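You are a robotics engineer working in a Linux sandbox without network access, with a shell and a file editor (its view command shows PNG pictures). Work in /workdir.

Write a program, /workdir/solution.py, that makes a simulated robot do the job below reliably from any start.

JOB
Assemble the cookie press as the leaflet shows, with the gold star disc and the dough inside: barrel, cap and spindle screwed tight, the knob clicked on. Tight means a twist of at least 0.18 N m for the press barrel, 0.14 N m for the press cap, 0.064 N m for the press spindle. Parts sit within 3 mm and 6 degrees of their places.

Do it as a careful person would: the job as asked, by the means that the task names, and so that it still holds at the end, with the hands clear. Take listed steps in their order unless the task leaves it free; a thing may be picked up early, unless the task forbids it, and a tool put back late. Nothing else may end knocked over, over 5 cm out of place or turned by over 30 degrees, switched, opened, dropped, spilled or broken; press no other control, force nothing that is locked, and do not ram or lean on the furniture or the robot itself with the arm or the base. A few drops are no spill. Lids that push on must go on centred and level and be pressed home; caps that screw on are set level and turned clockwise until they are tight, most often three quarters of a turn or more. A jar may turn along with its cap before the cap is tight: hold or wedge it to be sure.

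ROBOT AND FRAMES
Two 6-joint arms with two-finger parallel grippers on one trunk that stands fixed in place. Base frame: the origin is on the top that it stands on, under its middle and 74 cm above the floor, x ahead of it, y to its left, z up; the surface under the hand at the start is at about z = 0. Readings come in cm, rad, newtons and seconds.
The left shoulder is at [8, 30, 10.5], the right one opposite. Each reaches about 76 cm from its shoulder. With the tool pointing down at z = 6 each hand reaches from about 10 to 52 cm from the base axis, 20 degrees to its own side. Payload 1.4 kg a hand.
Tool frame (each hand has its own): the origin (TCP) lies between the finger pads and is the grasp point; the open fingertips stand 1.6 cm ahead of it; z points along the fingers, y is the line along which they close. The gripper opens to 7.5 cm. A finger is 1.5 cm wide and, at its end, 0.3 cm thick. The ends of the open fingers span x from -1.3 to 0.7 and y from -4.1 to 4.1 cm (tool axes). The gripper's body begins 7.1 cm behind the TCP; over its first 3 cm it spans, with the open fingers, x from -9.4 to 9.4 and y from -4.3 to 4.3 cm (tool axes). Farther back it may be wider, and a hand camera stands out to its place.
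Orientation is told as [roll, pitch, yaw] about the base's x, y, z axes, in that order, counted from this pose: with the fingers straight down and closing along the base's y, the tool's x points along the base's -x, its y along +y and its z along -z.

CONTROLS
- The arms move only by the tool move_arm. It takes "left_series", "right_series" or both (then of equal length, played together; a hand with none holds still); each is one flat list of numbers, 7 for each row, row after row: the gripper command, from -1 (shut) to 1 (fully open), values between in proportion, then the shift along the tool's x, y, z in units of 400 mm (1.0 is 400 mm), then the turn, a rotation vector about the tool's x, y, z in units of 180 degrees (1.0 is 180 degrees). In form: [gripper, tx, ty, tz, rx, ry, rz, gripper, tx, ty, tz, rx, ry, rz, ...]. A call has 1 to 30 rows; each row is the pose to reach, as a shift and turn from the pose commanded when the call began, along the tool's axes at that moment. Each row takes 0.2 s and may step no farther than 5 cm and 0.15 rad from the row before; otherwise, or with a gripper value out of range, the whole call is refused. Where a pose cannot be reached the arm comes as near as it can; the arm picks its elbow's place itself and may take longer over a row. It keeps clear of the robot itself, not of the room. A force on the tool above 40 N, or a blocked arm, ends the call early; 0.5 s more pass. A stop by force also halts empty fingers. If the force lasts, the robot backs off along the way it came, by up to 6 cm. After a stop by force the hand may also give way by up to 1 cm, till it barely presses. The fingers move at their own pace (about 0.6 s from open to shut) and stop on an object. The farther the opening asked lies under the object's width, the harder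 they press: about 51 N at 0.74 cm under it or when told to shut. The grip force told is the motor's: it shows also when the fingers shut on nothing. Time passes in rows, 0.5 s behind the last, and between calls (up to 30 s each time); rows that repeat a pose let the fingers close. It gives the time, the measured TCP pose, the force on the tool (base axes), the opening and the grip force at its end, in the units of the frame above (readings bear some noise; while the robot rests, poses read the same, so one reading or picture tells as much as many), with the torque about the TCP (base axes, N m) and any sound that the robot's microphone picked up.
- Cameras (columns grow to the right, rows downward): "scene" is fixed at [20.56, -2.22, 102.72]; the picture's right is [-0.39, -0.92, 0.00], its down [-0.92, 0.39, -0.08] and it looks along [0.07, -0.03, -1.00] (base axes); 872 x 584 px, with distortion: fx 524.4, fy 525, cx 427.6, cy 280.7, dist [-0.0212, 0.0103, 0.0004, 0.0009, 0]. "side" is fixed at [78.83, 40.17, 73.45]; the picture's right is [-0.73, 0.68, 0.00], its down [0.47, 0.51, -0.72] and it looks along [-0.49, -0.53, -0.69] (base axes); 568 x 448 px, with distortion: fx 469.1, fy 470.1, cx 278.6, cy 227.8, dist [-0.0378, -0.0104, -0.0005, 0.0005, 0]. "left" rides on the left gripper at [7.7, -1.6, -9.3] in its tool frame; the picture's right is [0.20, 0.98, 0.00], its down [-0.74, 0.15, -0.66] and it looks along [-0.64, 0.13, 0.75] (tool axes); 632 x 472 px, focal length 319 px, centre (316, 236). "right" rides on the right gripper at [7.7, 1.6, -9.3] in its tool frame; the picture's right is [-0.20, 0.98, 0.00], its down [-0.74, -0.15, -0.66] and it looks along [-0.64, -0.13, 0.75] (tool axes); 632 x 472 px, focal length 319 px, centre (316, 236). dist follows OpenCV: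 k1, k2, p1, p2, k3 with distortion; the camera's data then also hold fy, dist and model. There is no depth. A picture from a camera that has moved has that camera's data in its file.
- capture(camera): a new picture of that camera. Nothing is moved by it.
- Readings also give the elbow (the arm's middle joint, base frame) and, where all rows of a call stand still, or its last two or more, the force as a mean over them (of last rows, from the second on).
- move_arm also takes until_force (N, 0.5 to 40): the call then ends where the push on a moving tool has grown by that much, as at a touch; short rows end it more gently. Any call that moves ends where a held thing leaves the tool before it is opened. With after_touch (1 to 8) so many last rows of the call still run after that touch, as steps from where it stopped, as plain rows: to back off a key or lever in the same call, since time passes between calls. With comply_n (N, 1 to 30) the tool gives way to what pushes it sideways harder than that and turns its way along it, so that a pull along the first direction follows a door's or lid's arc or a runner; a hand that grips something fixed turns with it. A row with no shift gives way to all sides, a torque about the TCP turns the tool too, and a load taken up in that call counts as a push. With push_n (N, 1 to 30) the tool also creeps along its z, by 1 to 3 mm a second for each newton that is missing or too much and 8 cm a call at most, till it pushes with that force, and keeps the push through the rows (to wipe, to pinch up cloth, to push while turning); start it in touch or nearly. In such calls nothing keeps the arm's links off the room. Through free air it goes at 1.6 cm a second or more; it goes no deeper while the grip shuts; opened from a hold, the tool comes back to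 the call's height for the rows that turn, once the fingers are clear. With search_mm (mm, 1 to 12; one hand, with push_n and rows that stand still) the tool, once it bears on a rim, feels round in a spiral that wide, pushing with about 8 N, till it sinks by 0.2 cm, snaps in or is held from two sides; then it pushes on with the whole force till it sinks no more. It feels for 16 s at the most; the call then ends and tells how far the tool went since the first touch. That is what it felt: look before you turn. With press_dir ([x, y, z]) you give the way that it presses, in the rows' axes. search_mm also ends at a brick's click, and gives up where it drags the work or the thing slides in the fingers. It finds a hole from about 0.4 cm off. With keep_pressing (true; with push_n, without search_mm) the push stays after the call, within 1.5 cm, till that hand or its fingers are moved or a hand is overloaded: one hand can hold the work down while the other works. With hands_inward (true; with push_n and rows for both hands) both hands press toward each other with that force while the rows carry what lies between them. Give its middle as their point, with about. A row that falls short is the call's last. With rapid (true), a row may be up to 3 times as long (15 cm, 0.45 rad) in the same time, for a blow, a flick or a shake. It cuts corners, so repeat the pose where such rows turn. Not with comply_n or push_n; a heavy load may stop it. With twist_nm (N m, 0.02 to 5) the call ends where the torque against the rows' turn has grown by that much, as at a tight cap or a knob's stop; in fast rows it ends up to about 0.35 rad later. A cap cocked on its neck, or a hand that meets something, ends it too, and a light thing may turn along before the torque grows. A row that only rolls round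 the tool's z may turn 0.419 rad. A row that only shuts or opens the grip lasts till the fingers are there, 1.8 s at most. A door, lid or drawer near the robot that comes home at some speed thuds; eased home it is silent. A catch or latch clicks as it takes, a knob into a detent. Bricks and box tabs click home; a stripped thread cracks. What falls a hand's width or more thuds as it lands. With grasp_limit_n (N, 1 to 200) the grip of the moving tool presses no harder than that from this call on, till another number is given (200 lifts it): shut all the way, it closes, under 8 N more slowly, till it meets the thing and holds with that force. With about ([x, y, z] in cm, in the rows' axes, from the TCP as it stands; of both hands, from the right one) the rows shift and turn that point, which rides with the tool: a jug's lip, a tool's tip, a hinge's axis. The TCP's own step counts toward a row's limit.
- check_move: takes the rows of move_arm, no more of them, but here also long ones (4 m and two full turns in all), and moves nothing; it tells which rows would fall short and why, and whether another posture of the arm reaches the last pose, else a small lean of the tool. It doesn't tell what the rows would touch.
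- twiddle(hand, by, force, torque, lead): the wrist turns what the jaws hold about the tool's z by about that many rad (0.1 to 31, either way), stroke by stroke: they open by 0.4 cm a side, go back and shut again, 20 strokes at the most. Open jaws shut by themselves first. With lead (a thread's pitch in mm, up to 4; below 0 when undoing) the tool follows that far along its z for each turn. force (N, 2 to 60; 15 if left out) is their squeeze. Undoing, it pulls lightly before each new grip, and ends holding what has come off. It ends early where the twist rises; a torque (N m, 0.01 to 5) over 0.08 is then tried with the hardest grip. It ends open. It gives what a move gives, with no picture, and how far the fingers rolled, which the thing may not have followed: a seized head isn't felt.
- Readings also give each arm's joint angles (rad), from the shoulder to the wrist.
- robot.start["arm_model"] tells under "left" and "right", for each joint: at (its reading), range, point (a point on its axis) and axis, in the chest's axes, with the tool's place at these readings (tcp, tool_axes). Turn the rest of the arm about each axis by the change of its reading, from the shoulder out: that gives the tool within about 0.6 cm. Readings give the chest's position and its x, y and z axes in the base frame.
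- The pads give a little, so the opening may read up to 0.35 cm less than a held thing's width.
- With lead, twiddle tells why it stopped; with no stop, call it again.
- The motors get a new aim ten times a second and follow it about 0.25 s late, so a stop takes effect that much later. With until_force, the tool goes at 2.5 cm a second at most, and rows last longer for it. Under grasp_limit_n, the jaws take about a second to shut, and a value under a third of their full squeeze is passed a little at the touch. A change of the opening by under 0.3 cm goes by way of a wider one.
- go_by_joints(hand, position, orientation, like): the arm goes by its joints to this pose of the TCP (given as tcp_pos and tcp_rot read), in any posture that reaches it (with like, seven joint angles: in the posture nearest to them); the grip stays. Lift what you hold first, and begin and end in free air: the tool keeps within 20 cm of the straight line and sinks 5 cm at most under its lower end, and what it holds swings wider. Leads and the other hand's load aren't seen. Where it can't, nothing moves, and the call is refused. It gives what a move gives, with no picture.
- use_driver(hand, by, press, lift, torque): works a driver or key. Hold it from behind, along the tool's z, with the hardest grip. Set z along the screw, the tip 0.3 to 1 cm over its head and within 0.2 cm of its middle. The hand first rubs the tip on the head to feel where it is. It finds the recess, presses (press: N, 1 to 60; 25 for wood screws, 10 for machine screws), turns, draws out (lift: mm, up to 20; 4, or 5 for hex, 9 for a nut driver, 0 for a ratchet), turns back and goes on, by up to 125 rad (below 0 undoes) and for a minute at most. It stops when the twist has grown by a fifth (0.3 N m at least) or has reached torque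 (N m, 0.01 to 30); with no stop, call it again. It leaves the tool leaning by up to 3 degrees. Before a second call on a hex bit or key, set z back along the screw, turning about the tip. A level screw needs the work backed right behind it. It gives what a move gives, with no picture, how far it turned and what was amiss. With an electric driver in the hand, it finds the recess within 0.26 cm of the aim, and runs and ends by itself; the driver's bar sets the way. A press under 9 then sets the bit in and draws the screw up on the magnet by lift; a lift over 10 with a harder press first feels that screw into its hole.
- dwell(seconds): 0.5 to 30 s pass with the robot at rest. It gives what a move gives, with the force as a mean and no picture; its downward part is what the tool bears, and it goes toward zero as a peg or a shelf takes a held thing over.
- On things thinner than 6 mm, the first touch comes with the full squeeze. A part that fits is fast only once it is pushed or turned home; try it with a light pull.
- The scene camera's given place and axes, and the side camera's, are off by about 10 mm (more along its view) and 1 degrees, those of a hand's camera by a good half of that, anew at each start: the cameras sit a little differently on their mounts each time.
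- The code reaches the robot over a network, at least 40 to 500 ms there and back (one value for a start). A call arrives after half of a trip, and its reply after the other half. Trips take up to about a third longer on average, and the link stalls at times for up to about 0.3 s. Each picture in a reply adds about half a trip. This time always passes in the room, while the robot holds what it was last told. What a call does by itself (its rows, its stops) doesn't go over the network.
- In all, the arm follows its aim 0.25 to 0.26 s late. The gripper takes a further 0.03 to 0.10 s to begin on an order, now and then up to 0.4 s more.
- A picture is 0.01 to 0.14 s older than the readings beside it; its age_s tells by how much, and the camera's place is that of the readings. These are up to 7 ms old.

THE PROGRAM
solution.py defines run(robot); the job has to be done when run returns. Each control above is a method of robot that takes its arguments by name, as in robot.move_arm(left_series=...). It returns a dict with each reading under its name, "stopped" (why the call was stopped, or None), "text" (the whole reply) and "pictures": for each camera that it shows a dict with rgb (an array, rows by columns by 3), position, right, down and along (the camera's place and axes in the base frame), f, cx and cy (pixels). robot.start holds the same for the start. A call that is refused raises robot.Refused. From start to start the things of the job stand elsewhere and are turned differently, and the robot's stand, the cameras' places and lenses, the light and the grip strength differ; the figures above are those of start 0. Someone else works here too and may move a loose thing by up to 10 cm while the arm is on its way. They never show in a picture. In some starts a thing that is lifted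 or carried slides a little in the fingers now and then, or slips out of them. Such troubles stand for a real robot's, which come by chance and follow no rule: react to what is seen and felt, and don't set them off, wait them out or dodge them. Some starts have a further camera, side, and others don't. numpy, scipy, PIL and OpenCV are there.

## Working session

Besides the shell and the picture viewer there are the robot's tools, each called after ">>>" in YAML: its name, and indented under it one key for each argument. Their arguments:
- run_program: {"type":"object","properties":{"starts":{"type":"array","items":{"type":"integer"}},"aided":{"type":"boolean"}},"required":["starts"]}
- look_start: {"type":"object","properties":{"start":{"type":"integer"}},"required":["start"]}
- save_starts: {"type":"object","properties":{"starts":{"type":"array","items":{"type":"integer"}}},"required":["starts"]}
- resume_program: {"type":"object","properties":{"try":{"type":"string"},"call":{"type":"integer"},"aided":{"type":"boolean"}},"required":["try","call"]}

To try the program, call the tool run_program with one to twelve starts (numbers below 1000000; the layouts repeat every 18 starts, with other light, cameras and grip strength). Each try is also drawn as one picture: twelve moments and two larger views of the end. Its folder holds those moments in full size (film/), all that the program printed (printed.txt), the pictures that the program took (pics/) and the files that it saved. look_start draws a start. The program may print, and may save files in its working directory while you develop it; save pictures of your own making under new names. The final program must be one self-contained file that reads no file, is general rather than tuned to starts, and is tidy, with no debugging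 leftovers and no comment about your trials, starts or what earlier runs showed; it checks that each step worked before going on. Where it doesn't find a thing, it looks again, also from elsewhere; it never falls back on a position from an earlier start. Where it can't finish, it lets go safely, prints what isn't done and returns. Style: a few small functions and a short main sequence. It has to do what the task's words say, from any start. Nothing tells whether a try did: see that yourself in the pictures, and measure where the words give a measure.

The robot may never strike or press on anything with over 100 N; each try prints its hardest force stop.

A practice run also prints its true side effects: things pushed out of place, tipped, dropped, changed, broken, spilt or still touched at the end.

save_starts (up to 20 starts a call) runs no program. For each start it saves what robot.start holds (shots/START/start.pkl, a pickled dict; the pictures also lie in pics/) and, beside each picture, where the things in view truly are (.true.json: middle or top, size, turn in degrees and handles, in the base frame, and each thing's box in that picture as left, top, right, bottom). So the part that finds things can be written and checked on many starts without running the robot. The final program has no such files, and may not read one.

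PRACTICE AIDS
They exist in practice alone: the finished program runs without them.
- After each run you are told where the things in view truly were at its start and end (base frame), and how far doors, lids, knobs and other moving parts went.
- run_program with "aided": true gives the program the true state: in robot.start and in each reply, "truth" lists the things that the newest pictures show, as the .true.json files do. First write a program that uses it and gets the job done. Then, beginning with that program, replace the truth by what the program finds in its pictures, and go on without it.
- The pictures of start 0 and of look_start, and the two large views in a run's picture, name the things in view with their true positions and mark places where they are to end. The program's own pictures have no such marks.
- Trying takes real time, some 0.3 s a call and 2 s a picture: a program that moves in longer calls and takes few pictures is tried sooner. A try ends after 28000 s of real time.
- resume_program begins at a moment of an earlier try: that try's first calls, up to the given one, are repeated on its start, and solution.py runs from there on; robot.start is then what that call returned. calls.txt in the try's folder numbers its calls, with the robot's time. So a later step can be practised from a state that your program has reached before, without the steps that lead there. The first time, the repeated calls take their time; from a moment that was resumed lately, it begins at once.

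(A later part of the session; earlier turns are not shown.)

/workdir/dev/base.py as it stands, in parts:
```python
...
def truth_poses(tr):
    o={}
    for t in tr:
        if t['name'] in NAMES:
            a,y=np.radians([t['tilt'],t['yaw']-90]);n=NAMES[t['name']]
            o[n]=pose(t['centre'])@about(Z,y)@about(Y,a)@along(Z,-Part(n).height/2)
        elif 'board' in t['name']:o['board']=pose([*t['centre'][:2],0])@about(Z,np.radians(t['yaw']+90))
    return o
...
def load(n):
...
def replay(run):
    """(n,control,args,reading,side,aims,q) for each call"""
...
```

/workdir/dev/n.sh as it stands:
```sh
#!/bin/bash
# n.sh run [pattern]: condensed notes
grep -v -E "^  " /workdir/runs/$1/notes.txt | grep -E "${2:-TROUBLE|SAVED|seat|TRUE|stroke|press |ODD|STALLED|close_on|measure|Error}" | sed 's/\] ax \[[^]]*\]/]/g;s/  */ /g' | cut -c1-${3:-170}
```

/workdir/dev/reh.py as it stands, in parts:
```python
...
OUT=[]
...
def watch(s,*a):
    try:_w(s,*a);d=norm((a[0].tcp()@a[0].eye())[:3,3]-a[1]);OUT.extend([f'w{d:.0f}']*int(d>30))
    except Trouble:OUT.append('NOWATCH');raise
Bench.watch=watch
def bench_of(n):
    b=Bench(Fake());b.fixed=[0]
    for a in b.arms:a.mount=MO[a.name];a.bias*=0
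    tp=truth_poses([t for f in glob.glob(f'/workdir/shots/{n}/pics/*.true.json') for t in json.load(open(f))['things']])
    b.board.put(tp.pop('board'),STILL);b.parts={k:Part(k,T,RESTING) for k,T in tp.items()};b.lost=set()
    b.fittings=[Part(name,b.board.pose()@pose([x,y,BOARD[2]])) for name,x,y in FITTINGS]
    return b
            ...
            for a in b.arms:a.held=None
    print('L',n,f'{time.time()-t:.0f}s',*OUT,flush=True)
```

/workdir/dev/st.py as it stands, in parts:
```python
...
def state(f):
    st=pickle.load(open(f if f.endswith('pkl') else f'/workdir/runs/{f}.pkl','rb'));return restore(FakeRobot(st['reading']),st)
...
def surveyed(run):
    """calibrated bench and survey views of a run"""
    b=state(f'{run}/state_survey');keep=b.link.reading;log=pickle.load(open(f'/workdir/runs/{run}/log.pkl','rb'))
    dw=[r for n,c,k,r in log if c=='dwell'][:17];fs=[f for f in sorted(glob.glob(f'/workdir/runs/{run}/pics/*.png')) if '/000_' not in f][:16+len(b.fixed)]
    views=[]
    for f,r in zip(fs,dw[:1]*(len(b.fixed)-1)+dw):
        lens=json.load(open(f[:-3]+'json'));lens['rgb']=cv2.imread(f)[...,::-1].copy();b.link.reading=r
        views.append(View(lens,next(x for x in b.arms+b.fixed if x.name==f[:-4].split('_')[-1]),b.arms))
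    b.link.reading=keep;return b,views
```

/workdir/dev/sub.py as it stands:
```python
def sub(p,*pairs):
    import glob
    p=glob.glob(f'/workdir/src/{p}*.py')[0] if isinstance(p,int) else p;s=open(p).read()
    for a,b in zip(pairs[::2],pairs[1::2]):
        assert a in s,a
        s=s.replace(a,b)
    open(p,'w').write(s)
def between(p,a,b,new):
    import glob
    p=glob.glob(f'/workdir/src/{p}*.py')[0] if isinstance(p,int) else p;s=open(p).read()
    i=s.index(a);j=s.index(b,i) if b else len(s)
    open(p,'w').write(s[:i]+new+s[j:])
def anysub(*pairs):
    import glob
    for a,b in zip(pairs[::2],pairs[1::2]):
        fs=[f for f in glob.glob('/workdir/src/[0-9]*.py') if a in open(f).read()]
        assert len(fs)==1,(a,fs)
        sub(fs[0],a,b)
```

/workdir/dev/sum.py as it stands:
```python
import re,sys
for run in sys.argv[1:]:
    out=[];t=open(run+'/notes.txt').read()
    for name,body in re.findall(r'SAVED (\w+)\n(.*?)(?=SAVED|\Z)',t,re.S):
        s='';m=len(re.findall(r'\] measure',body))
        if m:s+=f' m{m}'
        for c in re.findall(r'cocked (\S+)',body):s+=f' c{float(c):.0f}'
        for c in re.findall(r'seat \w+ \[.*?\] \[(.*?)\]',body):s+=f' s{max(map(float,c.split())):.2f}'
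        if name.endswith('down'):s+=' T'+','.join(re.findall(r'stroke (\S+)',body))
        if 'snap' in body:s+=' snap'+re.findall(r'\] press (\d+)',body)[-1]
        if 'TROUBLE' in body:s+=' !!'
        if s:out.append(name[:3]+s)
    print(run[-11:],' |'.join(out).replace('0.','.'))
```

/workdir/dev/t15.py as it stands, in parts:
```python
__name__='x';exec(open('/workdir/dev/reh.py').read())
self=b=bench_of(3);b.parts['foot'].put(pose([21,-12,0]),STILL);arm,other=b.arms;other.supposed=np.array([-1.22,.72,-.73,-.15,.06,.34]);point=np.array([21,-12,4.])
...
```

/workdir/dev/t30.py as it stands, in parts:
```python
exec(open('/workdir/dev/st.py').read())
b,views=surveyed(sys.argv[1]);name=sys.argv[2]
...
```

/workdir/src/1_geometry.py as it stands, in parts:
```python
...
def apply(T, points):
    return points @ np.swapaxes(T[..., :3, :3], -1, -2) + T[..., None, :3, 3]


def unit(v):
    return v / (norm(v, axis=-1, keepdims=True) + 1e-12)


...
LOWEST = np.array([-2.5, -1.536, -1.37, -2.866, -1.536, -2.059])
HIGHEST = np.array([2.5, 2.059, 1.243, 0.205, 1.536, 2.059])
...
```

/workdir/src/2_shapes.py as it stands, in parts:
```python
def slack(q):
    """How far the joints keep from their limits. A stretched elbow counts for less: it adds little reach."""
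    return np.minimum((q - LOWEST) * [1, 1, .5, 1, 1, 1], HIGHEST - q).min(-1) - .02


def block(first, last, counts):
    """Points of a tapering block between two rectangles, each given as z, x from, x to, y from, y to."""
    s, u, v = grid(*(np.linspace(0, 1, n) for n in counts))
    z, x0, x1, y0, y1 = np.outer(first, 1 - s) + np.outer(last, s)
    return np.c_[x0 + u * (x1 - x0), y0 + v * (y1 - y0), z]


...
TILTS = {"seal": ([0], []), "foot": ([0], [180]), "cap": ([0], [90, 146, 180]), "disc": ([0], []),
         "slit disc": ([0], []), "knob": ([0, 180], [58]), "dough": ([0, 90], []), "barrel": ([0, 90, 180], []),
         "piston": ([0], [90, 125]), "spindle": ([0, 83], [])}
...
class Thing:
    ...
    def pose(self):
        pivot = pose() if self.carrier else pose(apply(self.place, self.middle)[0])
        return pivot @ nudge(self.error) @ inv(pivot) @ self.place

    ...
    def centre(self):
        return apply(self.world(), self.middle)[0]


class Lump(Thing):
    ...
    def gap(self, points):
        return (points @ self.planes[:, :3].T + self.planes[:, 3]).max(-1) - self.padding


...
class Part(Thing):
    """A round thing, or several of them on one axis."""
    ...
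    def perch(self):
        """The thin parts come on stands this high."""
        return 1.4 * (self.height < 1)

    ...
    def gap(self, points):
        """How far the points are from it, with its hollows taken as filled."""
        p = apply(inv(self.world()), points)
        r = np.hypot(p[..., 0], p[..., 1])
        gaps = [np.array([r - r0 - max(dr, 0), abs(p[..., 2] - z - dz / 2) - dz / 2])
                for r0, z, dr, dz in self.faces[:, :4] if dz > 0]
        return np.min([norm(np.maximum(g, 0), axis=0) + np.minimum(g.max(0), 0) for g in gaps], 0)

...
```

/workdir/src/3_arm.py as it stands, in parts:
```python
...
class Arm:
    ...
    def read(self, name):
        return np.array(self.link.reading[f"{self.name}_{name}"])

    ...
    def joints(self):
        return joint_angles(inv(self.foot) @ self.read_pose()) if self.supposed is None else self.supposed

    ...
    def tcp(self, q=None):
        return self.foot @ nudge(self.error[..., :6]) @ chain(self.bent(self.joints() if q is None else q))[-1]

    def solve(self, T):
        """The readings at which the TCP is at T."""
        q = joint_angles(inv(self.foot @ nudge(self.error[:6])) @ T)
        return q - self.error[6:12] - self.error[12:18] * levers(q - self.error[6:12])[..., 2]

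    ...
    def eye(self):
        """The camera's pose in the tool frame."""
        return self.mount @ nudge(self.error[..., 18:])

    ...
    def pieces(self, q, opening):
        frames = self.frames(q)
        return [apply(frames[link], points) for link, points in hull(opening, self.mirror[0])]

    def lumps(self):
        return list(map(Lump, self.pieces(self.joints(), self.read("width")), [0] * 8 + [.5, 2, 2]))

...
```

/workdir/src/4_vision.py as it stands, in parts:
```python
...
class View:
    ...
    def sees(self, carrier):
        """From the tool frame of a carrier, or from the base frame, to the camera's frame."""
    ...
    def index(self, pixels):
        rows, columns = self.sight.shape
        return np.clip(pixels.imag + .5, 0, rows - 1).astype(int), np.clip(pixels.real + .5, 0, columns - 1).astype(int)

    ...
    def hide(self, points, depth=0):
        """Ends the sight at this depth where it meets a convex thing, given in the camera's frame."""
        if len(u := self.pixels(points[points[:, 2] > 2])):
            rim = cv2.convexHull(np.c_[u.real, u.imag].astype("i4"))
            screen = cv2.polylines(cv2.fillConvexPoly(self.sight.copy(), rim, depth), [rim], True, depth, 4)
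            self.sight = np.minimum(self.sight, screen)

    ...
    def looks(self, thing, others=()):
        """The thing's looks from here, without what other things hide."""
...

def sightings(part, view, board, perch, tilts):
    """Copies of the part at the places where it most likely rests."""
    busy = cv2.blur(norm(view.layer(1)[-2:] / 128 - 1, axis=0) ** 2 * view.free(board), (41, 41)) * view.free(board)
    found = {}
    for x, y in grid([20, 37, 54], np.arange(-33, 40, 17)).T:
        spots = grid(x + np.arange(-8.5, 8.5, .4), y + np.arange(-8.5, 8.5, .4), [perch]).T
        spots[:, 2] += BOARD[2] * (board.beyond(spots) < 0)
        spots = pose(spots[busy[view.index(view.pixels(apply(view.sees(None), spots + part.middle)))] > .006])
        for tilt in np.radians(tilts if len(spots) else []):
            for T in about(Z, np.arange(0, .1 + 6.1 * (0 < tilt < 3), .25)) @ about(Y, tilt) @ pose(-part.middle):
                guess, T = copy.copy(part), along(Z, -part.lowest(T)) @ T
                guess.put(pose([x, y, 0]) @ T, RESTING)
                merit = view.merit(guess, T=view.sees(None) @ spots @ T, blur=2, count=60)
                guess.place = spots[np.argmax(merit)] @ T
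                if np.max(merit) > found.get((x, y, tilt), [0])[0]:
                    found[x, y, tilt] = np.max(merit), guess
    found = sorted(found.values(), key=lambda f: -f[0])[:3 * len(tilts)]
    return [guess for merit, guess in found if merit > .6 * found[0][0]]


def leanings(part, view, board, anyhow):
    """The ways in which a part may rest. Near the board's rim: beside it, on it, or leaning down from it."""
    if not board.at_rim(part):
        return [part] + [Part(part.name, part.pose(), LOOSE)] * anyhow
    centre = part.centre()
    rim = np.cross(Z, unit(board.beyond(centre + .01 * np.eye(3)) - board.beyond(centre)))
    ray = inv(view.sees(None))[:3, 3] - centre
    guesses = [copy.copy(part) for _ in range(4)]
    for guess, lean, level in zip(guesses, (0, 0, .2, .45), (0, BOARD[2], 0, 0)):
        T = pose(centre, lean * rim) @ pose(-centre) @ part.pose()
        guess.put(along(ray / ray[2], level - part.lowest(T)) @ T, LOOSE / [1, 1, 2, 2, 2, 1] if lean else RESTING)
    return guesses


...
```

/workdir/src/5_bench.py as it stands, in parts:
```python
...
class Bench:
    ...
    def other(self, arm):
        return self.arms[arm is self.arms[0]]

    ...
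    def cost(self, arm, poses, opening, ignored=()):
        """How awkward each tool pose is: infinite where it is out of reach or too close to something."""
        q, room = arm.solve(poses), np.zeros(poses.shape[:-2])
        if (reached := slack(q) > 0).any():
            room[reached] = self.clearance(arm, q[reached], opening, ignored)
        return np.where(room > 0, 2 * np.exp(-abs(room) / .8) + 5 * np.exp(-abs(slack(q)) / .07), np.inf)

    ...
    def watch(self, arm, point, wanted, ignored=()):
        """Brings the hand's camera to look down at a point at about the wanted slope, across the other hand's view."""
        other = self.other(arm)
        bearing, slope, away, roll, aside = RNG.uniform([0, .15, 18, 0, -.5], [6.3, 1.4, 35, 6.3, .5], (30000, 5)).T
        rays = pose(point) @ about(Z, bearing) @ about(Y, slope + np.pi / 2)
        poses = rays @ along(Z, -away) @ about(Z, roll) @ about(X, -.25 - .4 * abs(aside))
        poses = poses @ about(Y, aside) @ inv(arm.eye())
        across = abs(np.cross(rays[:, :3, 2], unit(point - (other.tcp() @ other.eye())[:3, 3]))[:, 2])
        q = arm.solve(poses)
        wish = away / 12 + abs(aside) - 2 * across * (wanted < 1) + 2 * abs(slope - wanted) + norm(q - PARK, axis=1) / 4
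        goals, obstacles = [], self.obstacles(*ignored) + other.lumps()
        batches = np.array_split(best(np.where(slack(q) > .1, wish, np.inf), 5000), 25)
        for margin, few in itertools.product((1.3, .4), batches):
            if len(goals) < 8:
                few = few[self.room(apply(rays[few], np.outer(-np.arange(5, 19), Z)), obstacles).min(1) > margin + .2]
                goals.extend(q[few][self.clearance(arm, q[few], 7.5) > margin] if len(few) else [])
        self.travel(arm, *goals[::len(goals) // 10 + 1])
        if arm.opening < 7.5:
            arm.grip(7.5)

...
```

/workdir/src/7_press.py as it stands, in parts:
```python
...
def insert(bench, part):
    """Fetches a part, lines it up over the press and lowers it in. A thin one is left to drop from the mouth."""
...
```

```bash
cd /workdir && grep -n "SAVED spindle0" runs/041_start37/notes.txt; sh dev/n.sh 041_start37 'plan|TROUBLE|SAVED|TRUE|measure|close_on|ODD|refit|width' 190 | sed -n '/SAVED spindle0/,$p' | head -50
```

```text
394:[725 1938s] SAVED spindle0
[725 1938s] SAVED spindle0
[725 1939s] plan spindle goal 0 of 8 7.07
[725 1939s] close_on spindle right 7.07 lean -80.00 h 3.80 [ 27.15 -36.32 2.21]
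[729 1942s] refit 0.65 spindle [-1.85 0.86 -0.4 ]
[735 1959s] width 0.79 miss [-0.02 -0.07 -0.1 ] bias [-0.5 5.14 8.72 -1.74 2.87 -1.51]
[738 1962s] refit 0.69 spindle [-0.05 -0.04 -0.33]
[745 1975s] refit 1.02 spindle [-0.06 0.03 -0.11] foot [-0.1 0.15 0.08]
[745 1975s] measure [ 0.46 15.53 0.05]
[746 1977s] TRUE foot [28.4, -10.6, 2.9] t0 y-171; spindle [29.1, -10.8, 20.8] t3 y147;
[753 1999s] refit 0.66 spindle [ 0.02 -0.01 -0.03] foot [ 0.14 -0.04 0.02]
[753 1999s] measure [ 0.03 15.21 0.1 ]
[754 2002s] TRUE foot [29.9, -10.7, 3.2] t5 y-174; spindle [28.5, -10.6, 20.3] t5 y144;
[761 2028s] refit 0.94 spindle [-0.01 0. -0.04] foot [ 0.43 -0.04 0.31]
[761 2028s] measure [ 0.35 15.01 0.14]
[762 2031s] TRUE foot [30.5, -10.8, 3.3] t7 y-176; spindle [28.3, -10.5, 20.4] t7 y138;
[769 2057s] refit 0.66 spindle [-0.3 -0.01 -0.35] foot [ 0.43 -0.26 0.33]
[769 2057s] measure [ 0.37 14.85 0.25]
[770 2060s] TRUE foot [31.7, -11.1, 3.5] t11 y-177; spindle [28.5, -10.7, 20.4] t11 y136;
[770 2060s] TROUBLE spindle the right arm does not reach there
[781 2086s] refit -0.10 foot [ 0. -0. -0.]
[790 2117s] SAVED spindle1
[794 2130s] refit 0.73 spindle [ 0.32 0.01 -0.03]
[800 2141s] refit 0.83 spindle [-0.01 -0.09 -0. ]
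[807 2147s] refit 0.10 foot [-0.51 0.04 0. ]
[832 2208s] plan spindle goal 0 of 8 2.46
[832 2208s] close_on spindle right 2.46 lean 65.00 h 6.50 [28.02 -5.66 4.42]
[836 2227s] refit 0.79 spindle [-0.11 0.13 -0.01]
[840 2233s] width 2.16 miss [ 0.07 0.04 -0.07] bias [ 0.5 -2.79 -3.14 -0.98 -0.29 -3.92]
[843 2237s] refit 0.77 spindle [-0.74 -0.25 0.98]
[849 2268s] refit 0.46 spindle [ 0.8 0.19 -1.08] foot [-2.78 -0.81 0.47]
[849 2268s] measure [ 0.36 14.98 0.26]
[850 2272s] TRUE foot [54.3, -17.9, 3.0] t16 y-156; spindle [58.9, -16.9, 19.5] t16 y65;
[857 2304s] refit 0.67 spindle [ 0.25 0.1 -0.69] foot [0.3 0.73 0.24]
[857 2304s] measure [ 1.06 15.49 0.24]
[858 2308s] TRUE foot [55.5, -17.5, 2.8] t6 y-136; spindle [57.3, -17.3, 19.7] t6 y65;
[865 2339s] refit 0.72 spindle [ 0.04 -0.07 -0.71] foot [-1.62 -1.15 0.41]
[865 2339s] measure [ 2.26 15.63 0.15]
[866 2344s] TRUE foot [55.7, -17.8, 3.0] t4 y-137; spindle [56.1, -18.8, 20.1] t4 y65;
[873 2372s] refit 0.89 spindle [ 0.15 0.04 -0.44] foot [-0.66 -0.34 0.24]
[873 2372s] measure [ 0.79 15.76 0.04]
[874 2375s] TRUE foot [55.9, -17.4, 3.0] t5 y-133; spindle [56.9, -16.1, 20.0] t6 y65;
[881 2403s] refit 0.88 spindle [ 0.09 0.06 -0.26] foot [-0.29 0.07 0.14]
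[881 2403s] measure [ 0.58 15.68 0.04]
[882 2406s] TRUE foot [55.8, -17.5, 2.9] t3 y-133; spindle [56.7, -17.0, 19.9] t3 y65;
[889 2434s] refit 0.91 spindle [ 0.12 0.04 -0.33] foot [-0.17 0.14 0.44]
[889 2434s] measure [ 0.09 15.21 0.02]
[890 2437s] TRUE foot [55.8, -17.6, 2.8] t3 y-134; spindle [56.7, -17.6, 19.8] t3 y65;
[895 2449s] refit 0.93 spindle [ 0.02 -0.02 -0.22] foot [0.06 0.45 0.1 ]
[895 2449s] measure [ 0.55 15.55 0.08]
[896 2452s] TRUE foot [55.8, -17.6, 2.8] t3 y-134; spindle [56.6, -17.6, 19.9] t3 y65;
```

```bash
cd /workdir && for r in runs/03[4-9]_* runs/04*; do t=$(grep -h TROUBLE $r/notes.txt 2>/dev/null| sed 's/.*TROUBLE //' | uniq -c | head -3 | tr -s ' ' | tr '\n' ';'); [ -n "$t" ] && echo "${r#runs/} $t"; done | cut -c1-220; python3 dev/sum.py runs/040* runs/041*
```

```text
035_start19  1 cap the right arm was stopped: out of reach; 1 cap the left arm was stopped: stopped in row 9 (left hand): the held thing left the tool; the commanded pose is now the measured one; 1 spindle the left arm w
035_start21  1 disc the left arm was stopped: stopped in row 7 (left hand): the held thing left the tool; the commanded pose is now the measured one; 3 disc I find no way to handle the disc;
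035_start23  4 seal I find no way to handle the seal;
035_start26  1 disc the left arm was stopped: stopped in row 8 (left hand): the held thing left the tool; the commanded pose is now the measured one; 1 disc I don't see the disc at the press;
035_start28  4 piston I find no way to handle the piston;
035_start30  4 cap the robot refused: row 1 steps farther than a row can; nothing moved;
035_start31  2 foot the foot is not where I saw it; 2 dough the fingers missed the dough; 1 dough the dough does not sit in the fingers;
035_start35  1 disc the right arm has no clear way; 1 seal the left arm was stopped: out of reach; 1 knob I can't bring the knob to the press;
036_start18  1 foot the right arm was stopped: stopped in row 8 (right hand): the held thing left the tool; the commanded pose is now the measured one;
036_start20  1 foot the foot is not where I saw it;
036_start21  1 piston the piston is not where I saw it; 1 spindle the right arm was stopped: stopped in row 11 (right hand): the held thing left the tool; the commanded pose is now the measured one; 3 spindle the fingers
036_start24  1 cap the cap is not where I saw it;
037_start22  1 disc test drop; 1 seal test drop;
037_start24  1 disc test drop; 1 seal test drop;
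037_start25  1 disc test drop; 1 seal test drop;
037_start28  1 disc test drop; 1 seal test drop; 1 seal the fingers missed the seal;
038_start20  1 foot the foot is not where I saw it;
038_start21  1 foot the foot is not where I saw it;
038_start23  1 disc the disc hung askew; 1 disc the disc is not where I saw it; 3 disc the disc hung askew;
039_start20  1 disc the right arm was stopped: stopped in row 11 (right hand): the force on the tool passed its limit at 40 N (the readings are from after the stop); the commanded pose is now the measured one;
039_start23  1 disc I don't see the disc in the press; 1 disc the disc is not where I saw it;
040_start19  1 cap the right arm was stopped: out of reach; 1 cap the cap is not where I saw it; 2 cap the right arm was stopped: stopped in row 7 (right hand): the held thing left the tool; the commanded pose is now the
040_start30  1 spindle I don't see the spindle in the press;
040_start31  1 disc the left arm was stopped: stopped in row 7 (left hand): the held thing left the tool; the commanded pose is now the measured one; 1 piston the piston is not where I saw it; 1 spindle the spindle does 
040_start33  1 disc I don't see the disc at the press;
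041_start36  1 disc the left arm was stopped: out of reach;
041_start37  1 spindle the right arm does not reach there; 1 spindle the spindle does not go in; 4 spindle I can't find the foot ring;
041_start39  1 piston the piston does not sit in the fingers;
041_start41  7 seal I can't find the foot ring;
041_start44  1 knob the knob is not where I saw it;
041_start71  1 knob the knob is not where I saw it;
040_start19 dis m3 s1.32 |sea m3 s1.13 |bar m4 s1.00 |bar s1.01 |bar T.08,.10,-.01 |dou m3 s.50 |pis m5 s.93 |cap !! |cap !! |cap !! |cap !! |cap m4 s1.26 |cap s1.26 |cap T.07,.25,.01 |spi m3 s1.15 |spi !! |spi !! |spi !! |spi !! |spi !! |spi !! |spi !!
040_start27 dis m4 s1.55 |sea m3 s1.13 |bar m6 s1.04 |bar s1.29 |bar T.08,.02,.01 |dou m5 s.62 |pis m12 s.72 |cap m3 s1.28 |cap s1.41 |cap T.04,.15,.02 |spi m5 s.93 |spi s1.01 |spi T.06,.00 |kno m5 s1.42 snap7
040_start29 dis m3 s1.45 |sea m2 s1.00 |bar m5 s1.17 |bar s1.20 |bar T.07,.04,-.06 |dou m5 s.58 |pis m3 s.75 |cap m3 s1.23 |cap s1.27 |cap T.06,.29,-.05 |spi m6 s.87 |spi s1.06 |spi T.04,.13,-.00 |kno m4 s1.47 snap7
040_start30 dis m4 s1.57 |sea m2 s1.17 |bar m4 s1.29 |bar s1.37 |bar T.02,.03,.01 |dou m3 s.58 |pis m7 s.79 |cap m4 s1.34 |cap s1.44 |cap T.05,.29,-.03 |spi m5 s.13 !! |spi m6 s1.03 |spi s1.19 |spi T.01,.13,-.02 |kno m4 s1.53 snap7
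040_start31 dis !! |dis m3 s1.60 |sea m2 s1.24 |bar m4 s1.16 |bar s1.07 |bar T.09,.08,.03 |dou m4 s.62 |pis !! |pis m3 s1.07 |cap m3 s1.34 |cap s1.25 |cap T.09,.21,-.05 |spi m11 !! |spi m4 s.99 |spi s.97 |spi T.06,.18,-.02 |kno m4 s1.44 snap7
040_start32 dis m2 s1.72 |sea m3 s1.17 |bar m3 s1.20 |bar s1.16 |bar T.05,.07,-.03 |dou m5 s.61 |pis m4 s.96 |cap m4 s1.03 |cap s1.22 |cap T.09,.14,.02 |spi m5 s1.12 |spi s1.09 |spi T.07,-.01 |kno m5 s1.42 snap7
040_start33 dis !! |dis m2 s1.33 |sea m2 s.90 |bar m5 s1.16 |bar s1.17 |bar T.05,.08,-.01 |dou m3 s.66 |pis m6 s.83 |cap m5 s1.20 |cap s1.16 |cap T-.00,.17,-.09 |spi m3 s1.02 |spi s1.05 |spi T.01,.09,.00 |kno m4 s1.44 snap7
040_start34 dis m2 s1.60 |sea m3 s.99 |bar m3 s1.29 |bar s1.22 |bar T.05,.06,-.03 |dou m3 s.33 |pis m3 s.51 |cap m3 s1.29 |cap s1.25 |cap T.01,.18,-.03 |spi m8 s1.11 |spi s1.01 |spi T.05,.14,-.07 |kno m4 s1.44 snap7
041_start36 dis m1 !! |dis m3 s1.15 |sea m2 s.99 |bar m3 s1.20 |bar s1.36 |bar T.04 |dou m3 s.57 |pis m3 s.63 |cap m4 s1.30 |cap s1.29 |cap T-.05 |spi m5 s.80 |spi s1.08 |spi T-.09 |kno m4 s1.48 snap7
041_start37 dis m3 s1.56 |sea m3 s1.17 |bar m3 s1.09 |bar s1.18 |bar T-.05 |dou m4 s.46 |pis m3 s.76 |cap m4 s1.21 |cap s1.19 |cap T-.06 |spi m4 !! |spi m9 !! |spi !! |spi !! |spi !! |spi !! |spi !!
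041_start39 dis m4 s1.36 |sea m3 s1.07 |bar m4 s1.07 |bar s1.17 |bar T.02 |dou m3 s.38 |pis !! |pis m3 s.52 |cap m3 s1.28 |cap s1.26 |cap T-.03 |spi m3 s1.03 |spi s1.06 |spi T-.06 |kno m4 s1.56 snap7
041_start41 dis m8 s1.48 |sea !! |sea !! |sea !! |sea !! |sea !! |sea !! |sea !!
041_start43 dis m3 s1.62 |sea m3 s1.18 |bar m6 s1.10 |bar s1.10 |bar T.02 |dou m3 s.48 |pis m3 s.91 |cap m4 s1.28 |cap s1.29 |cap T-.05 |spi m3 s.98 |spi s.92 |spi T-.06 |kno m3 s1.36 snap7
041_start44 dis m3 s1.45 |sea m3 s.94 |bar m3 s1.33 |bar s1.32 |bar T.04 |dou m4 s.74 |pis m3 s1.24 |cap m4 s1.36 |cap s1.12 |cap T-.03 |spi m5 s1.05 |spi s1.07 |spi T-.04 |kno !! |kno m4 s1.41 snap13
041_start49 dis m2 s1.70 |sea m3 s1.23 |bar m5 s1.16 |bar s.97 |bar T-.00 |dou m4 s.50 |pis m4 s.88 |cap m3 s1.31 |cap s1.30 |cap T-.07 |spi m3 s1.06 |spi s1.03 |spi T-.00 |kno m4 s1.42 snap7
041_start71 dis m4 s1.68 |sea m3 s.99 |bar m4 s1.29 |bar s1.38 |bar T.02 |dou m3 s.68 |pis m4 s.76 |cap m3 s1.08 |cap s1.23 |cap T-.05 |spi m5 s1.02 |spi s.97 |spi T-.02 |kno !! |kno m4 s1.33 snap7
```

```bash
cd /workdir && sh dev/n.sh 040_start19 'plan|TROUBLE|SAVED|close_on|seat' 170 | sed -n '/SAVED spindle0/,$p' | head -16; python3 - <<'EOF'
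import sys;sys.path.insert(0,'dev')
from sub import *
anysub('''    """How far the joints keep from their limits. A stretched elbow counts for less: it adds little reach."""
    return np.minimum((q - LOWEST) * [1, 1, .5, 1, 1, 1], HIGHEST - q).min(-1) - .02
''','''    """How far the joints keep from their limits. A stretched elbow and wrist joints in line have less effect."""
    spare = np.minimum((q - LOWEST) * [1, 1, .5, 1, 1, 1], HIGHEST - q)
    return (spare * abs(np.cos(q[..., 4:5])) ** np.array([0, 0, 0, 1, 0, 1])).min(-1) - .02
''',
'''FITTINGS = [(''','''LEAFLET = block((0, 17.5, 17.5, -30, 22), (27, 38, 38, -30, 22), (4, 1, 9))  # where it leans behind the board
FITTINGS = [(''',
'''    first = copy.copy(views[0])
''','''    first = copy.copy(views[0])
    first.hide(apply(first.sees(None) @ board.pose(), LEAFLET))
''')
EOF
sed -i 's/^def bench_of/_carry=carry\ndef carry(bench,part,goals):\n    g=_carry(bench,part,goals);a=part.carrier;OUT.append(f"s{slack(a.solve(g.pose@inv(part.pose()))):.2f}".replace("0.","."));return g\ndef bench_of/' dev/reh.py
(python3 dev/reh.py 0 1 2 3 4 5 6 7 8 > v/r1.txt 2>&1 & python3 dev/reh.py 9 10 11 12 13 14 15 16 17 > v/r2.txt 2>&1; wait); cat v/r1.txt v/r2.txt
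```

```text
[865 2413s] SAVED spindle0
[865 2414s] plan spindle goal 0 of 8 7.43
[865 2414s] close_on spindle right 7.43 lean -80.00 h 3.80 [ 28.14 -35.75 2.22]
[895 2479s] plan spindle goal 0 of 8 3.09
[895 2479s] close_on spindle left 3.09 lean 95.00 h 6.50 [15.04 2.14 1.04]
[936 2584s] seat spindle [ 0.01 14.72 0. ] [0.84 0.44 1.15]
[938 2587s] SAVED spindle_on
[938 2587s] close_on foot left -5.75 lean 50.00 h 6.50 [ 28.3 -10.32 12.89]
[943 2596s] TROUBLE spindle the foot is not where I saw it
[966 2636s] SAVED spindle1
[967 2637s] SAVED spindle_on
[967 2637s] close_on foot left -5.75 lean 50.00 h 6.50 [ 28.32 -10.31 12.8 ]
[972 2646s] TROUBLE spindle the foot is not where I saw it
[996 2688s] SAVED spindle2
[997 2689s] SAVED spindle_on
[997 2689s] close_on foot left -5.75 lean 50.00 h 6.50 [ 28.33 -10.32 12.8 ]
L 0 39s |foot r-0/0.5 s.55 [18. -2.] |disc l-0/1.0 s.41 |seal l-0/1.3 s.39 |barr l25/0.7 s.63 l-0/-25.0 r20/0.0 l80/3.8 |doug r25/1.8 s.41 |pist r25/1.7 s.50 |cap r15/2.1 s.34 r10/-12.8 r20/0.0 l75/3.4 |spin r-50/5.6 s.03 r30/-6.2 r20/0.0 l70/3.1 |knob l35/1.5 s.42
L 1 44s |foot r-0/0.5 s.51 [ 27. -11.] |disc l20/1.6 s.39 |seal l20/1.7 s.40 |barr l25/0.7 s.33 r-0/-25.0 r10/0.0 l80/3.0 |doug r25/1.9 s.45 |pist r15/1.6 s.28 |cap r-30/3.0 s.19 r10/-14.8 r20/0.0 l80/3.2 |spin r-95/5.2 s.22 l95/2.7 s.60 r30/-6.2 r30/0.0 l70/2.8 |knob l50/1.8 s.45
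L 2 31s |foot r-0/0.6 s.42 [33. -3.] |disc l10/1.4 s.36 |seal l10/1.3 s.35 |barr l25/0.6 s.44 r20/-13.5 l20/0.0 r80/3.3 |doug r25/2.0 s.46 |pist r25/1.7 s.47 |cap r-30/3.3 s.12 r20/-11.5 r20/0.0 l80/3.2 |spin r80/2.7 s.56 r40/-7.0 r30/0.0 l70/2.8 |knob r35/1.6 s.38
L 3 39s |foot r-0/0.4 s.57 [ 21. -12.] |disc l10/1.4 s.31 |seal l10/1.4 s.31 |barr r95/4.4 s.18 r-50/2.6 s.15 r-0/-25.0 r-0/0.0 l80/3.2 |doug r25/1.8 s.43 |pist r15/1.5 s.30 |cap r15/3.0 s.27 r-0/-25.0 r10/0.0 l80/3.5 |spin r65/4.1 s.39 r20/-3.5 l30/0.0 r70/3.7 |knob l35/1.6 s.27
L 4 32s |foot r-0/0.4 s.57 [21. -9.] |disc l-0/1.1 s.24 |seal l-0/1.3 s.24 |barr l25/0.6 s.49 r-0/-24.0 r-0/0.0 l80/3.5 |doug r25/1.8 s.50 |pist r15/1.5 s.31 |cap r15/2.2 s.35 r-0/-24.0 r-0/0.0 l80/3.5 |spin l95/3.4 s.49 r30/-6.2 r20/0.0 l70/3.4 |knob r50/2.9 s.31
L 5 29s |foot r15/0.9 s.52 [37. -3.] |disc l10/1.6 s.25 |seal l10/1.6 s.25 |barr r80/4.2 s.46 r20/-12.5 r20/0.0 l80/3.8 |doug r80/3.0 s.47 |pist r25/1.7 s.40 |cap r-30/3.0 s.17 r20/-10.5 r30/0.0 l80/3.9 |spin r65/2.2 s.72 r50/-6.8 r30/0.0 l70/3.5 |knob r180/4.6 Hl-0/1.6 s.53 r35/2.1 s.34
L 6 31s |foot r-0/0.5 s.49 [21.  1.] |disc l-0/1.0 s.42 |seal l-0/1.4 s.42 |barr l25/0.6 s.61 l-0/-24.0 r-0/0.0 l80/3.6 |doug r25/2.0 s.54 |pist r15/1.5 s.30 |cap r25/2.3 s.51 l10/-16.8 r20/0.0 l75/3.4 |spin l50/2.1 s.75 r30/-5.2 r30/0.0 l70/2.9 |knob l35/1.9 s.43
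L 7 31s |foot r-0/0.5 s.53 [20. -4.] |disc l-0/1.0 s.39 |seal l-0/1.3 s.39 |barr l25/0.6 s.60 r-0/-25.0 r-0/0.0 l80/3.2 |doug l25/1.8 s.53 |pist r15/1.5 s.32 |cap r15/2.6 s.30 r10/-17.8 r20/0.0 l75/3.4 |spin r80/4.7 s.34 r30/-6.2 r20/0.0 l70/3.1 |knob l35/1.6 s.36
L 8 36s |foot r-0/0.7 s.54 [20. -6.] |disc l-0/1.0 s.35 |seal l-0/1.3 s.36 |barr l25/0.6 s.55 r-0/-25.0 r-0/0.0 l75/3.4 |doug r25/1.9 s.44 |pist r25/2.0 s.48 |cap r15/2.1 s.36 r-0/-25.0 r-0/0.0 l80/3.5 |spin r-80/4.8 s.34 l95/3.4 s.39 r30/-7.2 r20/0.0 l70/3.1 |knob l50/2.0 s.63
L 9 36s |foot r-0/0.5 s.46 [21.  1.] |disc l-0/1.0 s.40 |seal l-0/1.4 s.42 |barr r35/0.8 s.73 l-0/-24.0 r-0/0.0 l80/3.6 |doug l25/1.9 s.51 |pist r15/1.5 s.30 |cap r15/2.1 s.33 l10/-16.8 r20/0.0 l80/3.5 |spin l65/1.7 s.82 r30/-5.2 r30/0.0 l70/2.9 |knob r35/1.5 s.43
L 10 33s |foot l-0/0.5 s.46 [21. -4.] |disc l-0/0.9 s.38 |seal l-0/1.1 s.38 |barr l15/0.6 s.39 r-0/-25.0 r-0/0.0 l80/3.2 |doug r25/1.8 s.53 |pist r15/2.0 s.33 |cap r15/2.1 s.36 r10/-17.8 l30/0.0 r75/3.4 |spin r35/1.5 s.41 r30/-6.2 r20/0.0 l70/3.0 |knob l35/1.5 s.40
L 11 38s |foot r-0/0.5 s.52 [16. -3.] |disc l-0/1.0 s.41 |seal l10/1.4 s.56 |barr l25/0.6 s.61 r20/-12.5 r10/0.0 l80/4.2 |doug r25/1.8 s.52 |pist r15/1.5 s.33 |cap r15/2.1 s.36 r20/-10.5 l30/0.0 r75/3.4 |spin l35/0.8 s.49 r30/-6.2 l30/0.0 r70/3.5 |knob r35/2.2 s.34
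L 12 36s |foot r-0/0.5 s.56 [20. -7.] |disc l-0/1.0 s.33 |seal l-0/1.2 s.34 |barr l25/0.6 s.54 r-0/-25.0 r-0/0.0 l80/3.3 |doug l25/1.8 s.49 |pist r15/1.6 s.33 |cap r15/2.1 s.35 r-0/-25.0 r20/0.0 l75/3.6 |spin r50/3.6 s.30 r30/-7.2 r20/0.0 l70/3.3 |knob l35/2.4 s.41
L 13 37s |foot l15/1.0 s.58 [29.  4.] |disc l-0/1.0 s.36 |seal l-0/1.1 s.35 |barr l25/0.6 s.56 l10/-16.8 r20/0.0 l80/3.3 |doug r85/3.4 s.58 r65/3.5 s.78 |pist r25/1.8 s.42 |cap r-30/3.6 s.11 l20/-12.5 r20/0.0 l80/3.1 |spin r80/2.6 s.62 l40/-7.0 l30/0.0 r70/2.7 |knob r35/1.6 s.34
L 14 31s |foot r-0/0.6 s.45 [33. -9.] |disc l20/1.7 s.35 |seal l20/1.7 s.36 |barr r25/0.6 s.59 r10/-17.8 l30/0.0 r80/3.7 |doug r25/1.9 s.49 |pist r25/1.9 s.48 |cap r15/2.3 s.30 r20/-12.5 r20/0.0 l80/3.4 |spin r35/0.8 s.45 r40/-7.0 r30/0.0 l70/2.8 |knob r35/1.6 s.38
L 15 32s |foot r-0/0.5 s.48 [17.  1.] |disc l-0/1.0 s.45 |seal l-0/1.1 s.44 |barr l15/0.5 s.43 l10/-14.8 l30/0.0 r75/3.9 |doug l25/1.8 s.50 |pist l15/1.5 s.31 |cap r15/2.1 s.35 l10/-12.8 r20/0.0 l75/3.4 |spin r-50/3.3 s.10 r30/-5.2 l30/0.0 r70/3.1 |knob r35/1.5 s.41
L 16 29s |foot l-0/0.7 s.50 [21.  0.] |disc l-0/1.0 s.42 |seal l10/1.3 s.55 |barr r35/0.8 s.74 r-0/-24.0 r-0/0.0 l80/3.3 |doug l25/1.9 s.52 |pist r35/2.1 s.55 |cap r15/2.4 s.35 r10/-15.8 r20/0.0 l75/3.4 |spin r95/4.9 s.22 r30/-5.2 r30/0.0 l70/2.9 |knob l35/1.5 s.39
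L 17 29s |foot r-0/0.5 s.37 [33. -3.] |disc l10/1.3 s.36 |seal l10/1.6 s.36 |barr l25/0.6 s.44 r20/-13.5 l20/0.0 r80/3.7 |doug l-85/4.0 s.34 |pist r25/1.7 s.41 |cap r-30/3.0 s.12 r20/-11.5 r20/0.0 l80/3.2 |spin r35/0.9 s.45 r40/-7.0 r30/0.0 l70/2.8 |knob r35/1.7 s.38
```

```bash
cd /workdir && python3 - <<'EOF'
import sys;sys.path.insert(0,'dev')
from sub import *
anysub('''    """What it costs to lower the part onto the goal with the tool so, and to let go."""
''','''    """What it costs to lower the part onto the goal with the tool so, with leeway for corrections, and to let go."""
''',
'''    return bench.cost(arm, poses, width + .8, (part, bench.other(arm))).max(0)
''','''    cost = bench.cost(arm, poses, width + .8, (part, bench.other(arm))).max(0)
    return np.where(slack(arm.solve(tool)) > .06, cost, np.inf)
''',
'''for way, c in zip(ways, costs) if c < 4)).arm:''','''for way, c in zip(ways, costs))).arm:''')
EOF
cat > dev/t31.py <<'EOF'
exec(open('/workdir/dev/st.py').read())
for run in sys.argv[1:]:
    run=run.split('/')[-1]
    try:R=replay(run);b=state(run+'/state_survey')
    except Exception as e:continue
    for n,c,k,r,side,rows,q in R:
        if 'out of reach' in r['text'] or 'would meet' in r['text']:
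            b.link.reading=r;a=b.arms[side=='left'];o=b.other(a);L=o.lumps()
            P=a.pieces(rows[-1],a.read('width'));g=np.array([[l.gap(p).min() for l in L] for p in P]);i=np.unravel_index(g.argmin(),g.shape)
            t=[l for l in r['text'].split('\n') if 'reach' in l][0]
            print(run,n,side,'gap',g.min().round(1),i,'q',rows[-1],'other',o.joints(),t[:230])
EOF
python3 dev/t31.py runs/03[5-9]* runs/04* | cut -c1-400 | head -40
```

```text
035_start19 497 right gap 17.6 (np.int64(8), np.int64(6)) q [ 1.17  0.11  0.6  -0.24 -0.27  0.65] other [-0.01 -0.82 -0.01 -0.03  0.01  0.01] right hand out of reach, approached as far as the arm can: row 4 (row 4: the arm would meet the robot's body; short by 0.4 cm and 0.017 rad)
035_start19 838 left gap 37.1 (np.int64(8), np.int64(4)) q [-0.46 -0.64 -0.45 -0.37  0.13  0.22] other [-0.05 -0.81 -0.   -0.03  0.04  0.03] left hand out of reach, approached as far as the arm can: row 5 (row 5: the arm can't take that pose from this posture; short by 2.2 cm and 0.105 rad)
035_start30 632 left gap 20.5 (np.int64(3), np.int64(6)) q [-1.21 -0.96  0.14 -0.34  0.21 -0.13] other [ 0.67 -0.15  0.13 -0.14  0.33 -0.24] left hand out of reach, approached as far as the arm can: row 13 (row 13: the arm can't take that pose from this posture; short by 1.8 cm and 0.017 rad)
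035_start35 192 right gap 0.9 (np.int64(8), np.int64(9)) q [ 1.24  0.04 -0.08 -0.34 -0.53 -0.52] other [-0.77  0.57 -0.55 -0.1   0.    1.58] right hand out of reach, approached as far as the arm can: row 18 (row 18: the arm would meet the other arm; short by 2.3 cm and 0.0 rad)
035_start35 197 left gap 1.8 (np.int64(9), np.int64(4)) q [-0.79  0.58 -0.53 -0.13  0.01  1.59] other [ 1.23  0.07 -0.4  -0.05 -0.53 -0.51] left hand out of reach, approached as far as the arm can: row 4 (row 4: the arm would meet the other arm; short by 0.4 cm and 0.035 rad)
037_start28 172 left gap 19.6 (np.int64(8), np.int64(6)) q [-0.47  0.53 -0.25 -0.23 -0.    1.64] other [ 0.01 -0.81 -0.02 -0.01 -0.01 -0.01] left hand out of reach, approached as far as the arm can: row 1 (row 1: the arm can't take that pose from this posture; short by 0.0 cm and 0.087 rad)
040_start19 529 right gap 17.7 (np.int64(8), np.int64(6)) q [ 1.23  0.06  0.63 -0.25 -0.31  0.72] other [ 0.01 -0.82 -0.01 -0.03 -0.01 -0.01] right hand out of reach, approached as far as the arm can: row 4 (row 4: the arm would meet the robot's body; short by 0.6 cm and 0.017 rad)
041_start36 113 left gap 2.6 (np.int64(8), np.int64(6)) q [-1.13  0.3  -0.07 -0.31  0.03  1.41] other [ 0.3  -0.09  0.16 -0.02  0.74  1.03] left hand out of reach, approached as far as the arm can: row 3 (row 3: the arm would meet the other arm; short by 0.6 cm and 0.017 rad)
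041_start36 147 left gap 20.8 (np.int64(1), np.int64(6)) q [-0.   -0.82 -0.01 -0.02  0.   -0.  ] other [ 0.44  0.54 -0.29  0.07  0.76  0.91] left hand out of reach, approached as far as the arm can: row 1 (row 1: the arm would meet the other arm; short by 1.7 cm and 0.035 rad)
```

```bash
cd /workdir && sh dev/n.sh 041_start36 . 170 | sed -n '/SAVED disc0/,/SAVED seal0/p' | head -40; cat > dev/t32.py <<'EOF'
exec(open('/workdir/dev/st.py').read())
run='041_start36';R=replay(run);b=state(run+'/state_survey')
for n,c,k,r,side,rows,q in R:
    if 104<n<116 or 140<n<152:
        b.link.reading=r;a=b.arms[side=='left'];o=b.other(a);L=o.lumps()
        P=a.pieces(a.joints(),a.read('width'));g=np.array([[l.gap(p).min() for l in L] for p in P]);i=np.unravel_index(g.argmin(),g.shape)
        e=[x.error for x in b.arms]
        for x in b.arms:x.error=0*x.error
        L=o.lumps();P=a.pieces(a.joints(),a.read('width'));g0=np.array([[l.gap(p).min() for l in L] for p in P]);i0=np.unravel_index(g0.argmin(),g.shape)
        for x,y in zip(b.arms,e):x.error=y
        print(n,c,side,len(rows),'gap',g.min().round(1),[*map(int,i)],'as read',g0.min().round(1),[*map(int,i0)])
EOF
python3 dev/t32.py
```

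```text
[95 667s] SAVED disc0
[95 670s] plan disc goal 0 of 13 0.96
[95 670s] close_on disc left 0.96 lean -0.00 h 0.17 [29.99 12.98 2.81]
[99 679s] fits [0.62 0.81]
[99 679s] refit 0.81 disc [-0.09 0.03 -0.01]
[102 687s] width 4.72 miss [-0.01 -0.04 -0.02] bias [ 0.12 -1.63 -1.95 -0.17 -0.59 -2.47]
[105 691s] fits [0.5 0.44 0.48 0.43 0.53 0.45]
[105 691s] refit 0.45 disc [-0.15 0.03 0.27]
[111 710s] fits [0.55 0.55 0.63 0.73 0.62 0.73]
[111 710s] refit 0.73 disc [ 0.22 0. -0.36] foot [-0.16 0.1 0.03]
[111 710s] measure [0.26 5.57 0.07]
[112 713s] TRUE foot [18.8, -1.9, 1.7] t0 y84; disc [19.1, -2.0, 5.8] t1 y-100;
[113 715s] ODD {'left hand out of reach, approached as far as the arm can': 'row 3 (row 3: the arm would meet the other arm; short by 0.6 cm and 0.017 rad)'}
[113 715s] TROUBLE disc the left arm was stopped: out of reach
[123 743s] SAVED disc1
[129 765s] fits [0.57 0.63 0.56 0.62 0.56 0.6 ]
[129 765s] refit 0.63 disc [-0.01 0.01 0.02] foot [0.09 0.06 0.07]
[129 765s] measure [0.3 4.96 0.02]
[130 768s] TRUE foot [18.8, -1.9, 1.7] t0 y84; disc [18.5, -1.7, 5.3] t2 y160;
[134 777s] fits [0.53 0.5 0.62 0.62 0.61 0.62]
[134 777s] refit 0.62 disc [ 0.04 -0.02 0.03] foot [ 0. -0.03 -0.04]
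[134 777s] measure [0.08 3.91 0.05]
[135 780s] TRUE foot [18.8, -1.9, 1.7] t0 y84; disc [18.8, -1.9, 4.1] t3 y160;
[140 794s] fits [0.62 0.54 0.58 0.55 0.57 0.56]
[140 794s] refit 0.54 disc [ 0.02 -0.01 -0.04] foot [-0.01 0.09 0.02]
[140 794s] measure [0.07 3.81 0.01]
[141 797s] TRUE foot [18.8, -1.9, 1.7] t0 y84; disc [18.8, -1.9, 4.0] t0 y160;
[147 805s] ODD {'left hand out of reach, approached as far as the arm can': 'row 1 (row 1: the arm would meet the other arm; short by 1.7 cm and 0.035 rad)'}
[151 818s] fits [0.72 1.09]
[151 818s] refit 1.09 foot [ 0.06 -0.18 0.01]
[151 818s] seat disc [0.1 1.08 0.02] [0. 0.87 1.15]
[152 820s] TRUE foot [18.8, -1.9, 1.7] t0 y84; disc [18.8, -2.0, 1.4] t0 y160;
[160 833s] SAVED seal0
106 move_arm left 11 gap 9.7 [8, 6] as read 9.6 [8, 6]
107 move_arm right 16 gap 2.0 [4, 9] as read 1.2 [4, 8]
108 move_arm right 1 gap 1.9 [4, 9] as read 1.2 [4, 8]
109 dwell right 1 gap 1.9 [4, 9] as read 1.2 [4, 8]
113 move_arm left 17 gap 3.0 [8, 4] as read 2.0 [8, 4]
114 dwell left 1 gap 3.0 [8, 4] as read 2.0 [8, 4]
115 move_arm left 1 gap 3.0 [8, 4] as read 2.0 [8, 4]
142 move_arm left 1 gap 1.3 [4, 4] as read 1.4 [8, 10]
143 move_arm left 6 gap 1.3 [8, 10] as read 0.5 [8, 10]
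144 dwell left 1 gap 1.4 [8, 10] as read 0.5 [8, 10]
147 move_arm left 20 gap 2.0 [8, 10] as read 1.1 [8, 10]
148 move_arm right 18 gap 3.1 [2, 9] as read 3.1 [2, 9]
149 move_arm left 21 gap 38.7 [3, 6] as read 37.8 [10, 6]
150 dwell left 1 gap 38.7 [3, 6] as read 37.8 [10, 6]
```

```bash
cd /workdir && cat > dev/reh2.py <<'EOF'
s=open('/workdir/dev/reh.py').read()
s=s.replace("OUT.extend([f'w{d:.0f}']*int(d>30))","W.append(rate(s,*a))").replace("def bench_of","""W=[]
def rate(s,a,p,wanted,ig):
    o=s.other(a);e,f=(unit((x.tcp()@x.eye())[:3,3]-p) for x in(a,o));L=o.lumps()
    return wanted,norm((a.tcp()@a.eye())[:3,3]-p),abs(np.cross(e,f)[2]),np.arcsin(e[2]),min(l.gap(np.vstack(a.pieces(a.joints(),7.5))).min() for l in L)
def bench_of""").replace("print('L',n,f'{time.time()-t:.0f}s',*OUT,flush=True)","print(n,[o for o in OUT if '!!' in o or 'NOW' in o],end=' ')")
exec(s)
W=np.array(W)
for w in .5,1.2:print('\n',w,np.percentile(W[W[:,0]==w,1:],[0,10,50,90,100],axis=0).T)
EOF
python3 dev/reh2.py 0 3 5 11 13 15 > v/r1.txt 2>&1 & sleep 5; sed -i 's/itertools.product((1.3, .4), batches)/itertools.product((2.6, 1.3, .4), batches)/; s/obstacles).min(1) > margin + .2\]/obstacles).min(1) > min(margin, 1.3) + .2]/' src/5_bench.py; python3 dev/reh2.py 0 3 5 11 13 15 > v/r2.txt 2>&1; wait; cat v/r1.txt v/r2.txt
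```

```text
0 [] 3 [] 5 [] 11 [] 13 [] 15 [] 
 0.5 [[18.   18.34 19.91 22.98 30.08]
 [ 0.02  0.17  0.52  0.84  0.91]
 [ 0.17  0.3   0.44  0.52  0.66]
 [ 0.9   1.58  2.11  3.95  7.13]]
Traceback (most recent call last):
  File "/workdir/dev/reh2.py", line 9, in <module>
    for w in .5,1.2:print('\n',w,np.percentile(W[W[:,0]==w,1:],[0,10,50,90,100],axis=0).T)
                                 ~~~~~~~~~~~~~^^^^^^^^^^^^^^^^^^^^^^^^^^^^^^^^^^^^^^^^^
IndexError: index -1 is out of bounds for axis 0 with size 0
0 [] 3 [] 5 [] 11 [] 13 [] 15 [] 
 0.5 [[18.13 18.69 20.74 27.15 32.4 ]
 [ 0.    0.14  0.52  0.83  0.91]
 [ 0.16  0.29  0.47  0.53  0.71]
 [ 0.9   2.65  3.42  5.02  7.13]]
Traceback (most recent call last):
  File "/workdir/dev/reh2.py", line 9, in <module>
    for w in .5,1.2:print('\n',w,np.percentile(W[W[:,0]==w,1:],[0,10,50,90,100],axis=0).T)
                                 ~~~~~~~~~~~~~^^^^^^^^^^^^^^^^^^^^^^^^^^^^^^^^^^^^^^^^^
IndexError: index -1 is out of bounds for axis 0 with size 0
```

```bash
cd /workdir && sed -i 's/itertools.product((2.6, 1.3, .4), batches)/itertools.product((2, 1.2, .5), batches)/; s/obstacles).min(1) > min(margin, 1.3) + .2\]/obstacles).min(1) > margin]/' src/5_bench.py && cat > dev/t33.py <<'EOF'
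"""coarse sightings: true part's merit against the best one and the last one kept"""
exec(open('/workdir/dev/st.py').read())
import inspect
s=open('/workdir/src/4_vision.py').read();s=s[s.index('def sightings'):s.index('def leanings')]
exec(s.replace("    found = sorted(found.values(), key=lambda f: -f[0])[:3 * len(tilts)]","    return sorted(found.values(), key=lambda f: -f[0])"))
for run in sys.argv[1:]:
    try:b,views=surveyed(run)
    except Exception as e:print(run,'skip');continue
    n=int(run.split('start')[1])%18
    tp=truth_poses([t for f in glob.glob(f'/workdir/shots/{n}/pics/*.true.json') for t in json.load(open(f))['things']])
    first=copy.copy(views[0]);first.hide(apply(first.sees(None)@b.board.pose(),LEAFLET));out=[]
    for name in TILTS:
        true=Part(name,b.board.pose()@inv(tp['board'])@tp[name]);p=b.parts[name]
        if norm(p.centre()-true.centre())<6:true=p
        else:out.append(f'[{name} WRONG]')
        F=sightings(Part(name),first,b.board,p.perch(),TILTS[name][0])
        k=[i for i,(m,g) in enumerate(F) if norm(g.centre()-true.centre())<2 and abs(g.pose()[:3,2]@true.pose()[:3,2])>.9]
        if not k:out.append(f'{name} NONE')
        elif k[0]>0:out.append(f'{name[:4]} #{k[0]} {F[k[0]][0]:.2f}/{F[0][0]:.2f}')
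        first.hide(apply(first.sees(None)@true.pose(),first.looks(true)[0]))
    print(run,*out,flush=True)
EOF
L=$(grep -l "seek seal" runs/*/notes.txt | cut -d/ -f2 | sort -t_ -k2,2 -u); echo $L | wc -w; A=$(echo $L | tr ' ' '\n' | awk 'NR%2'); B=$(echo $L | tr ' ' '\n' | awk 'NR%2==0'); (python3 dev/t33.py $A > v/r1.txt 2>&1 & python3 dev/t33.py $B > v/r2.txt 2>&1; wait); cat v/r1.txt v/r2.txt
```

```text
26
021_start18 slit #2 1.26/1.58 spin #1 0.74/0.78
021_start20 slit #1 1.29/1.46
021_start22
036_start24 disc #1 1.02/1.02
Traceback (most recent call last):
  File "/workdir/dev/t33.py", line 11, in <module>
    first=copy.copy(views[0]);first.hide(apply(first.sees(None)@b.board.pose(),LEAFLET));out=[]
                    ~~~~~^^^
IndexError: list index out of range
Traceback (most recent call last):
  File "/workdir/dev/t33.py", line 11, in <module>
    first=copy.copy(views[0]);first.hide(apply(first.sees(None)@b.board.pose(),LEAFLET));out=[]
                    ~~~~~^^^
IndexError: list index out of range
```

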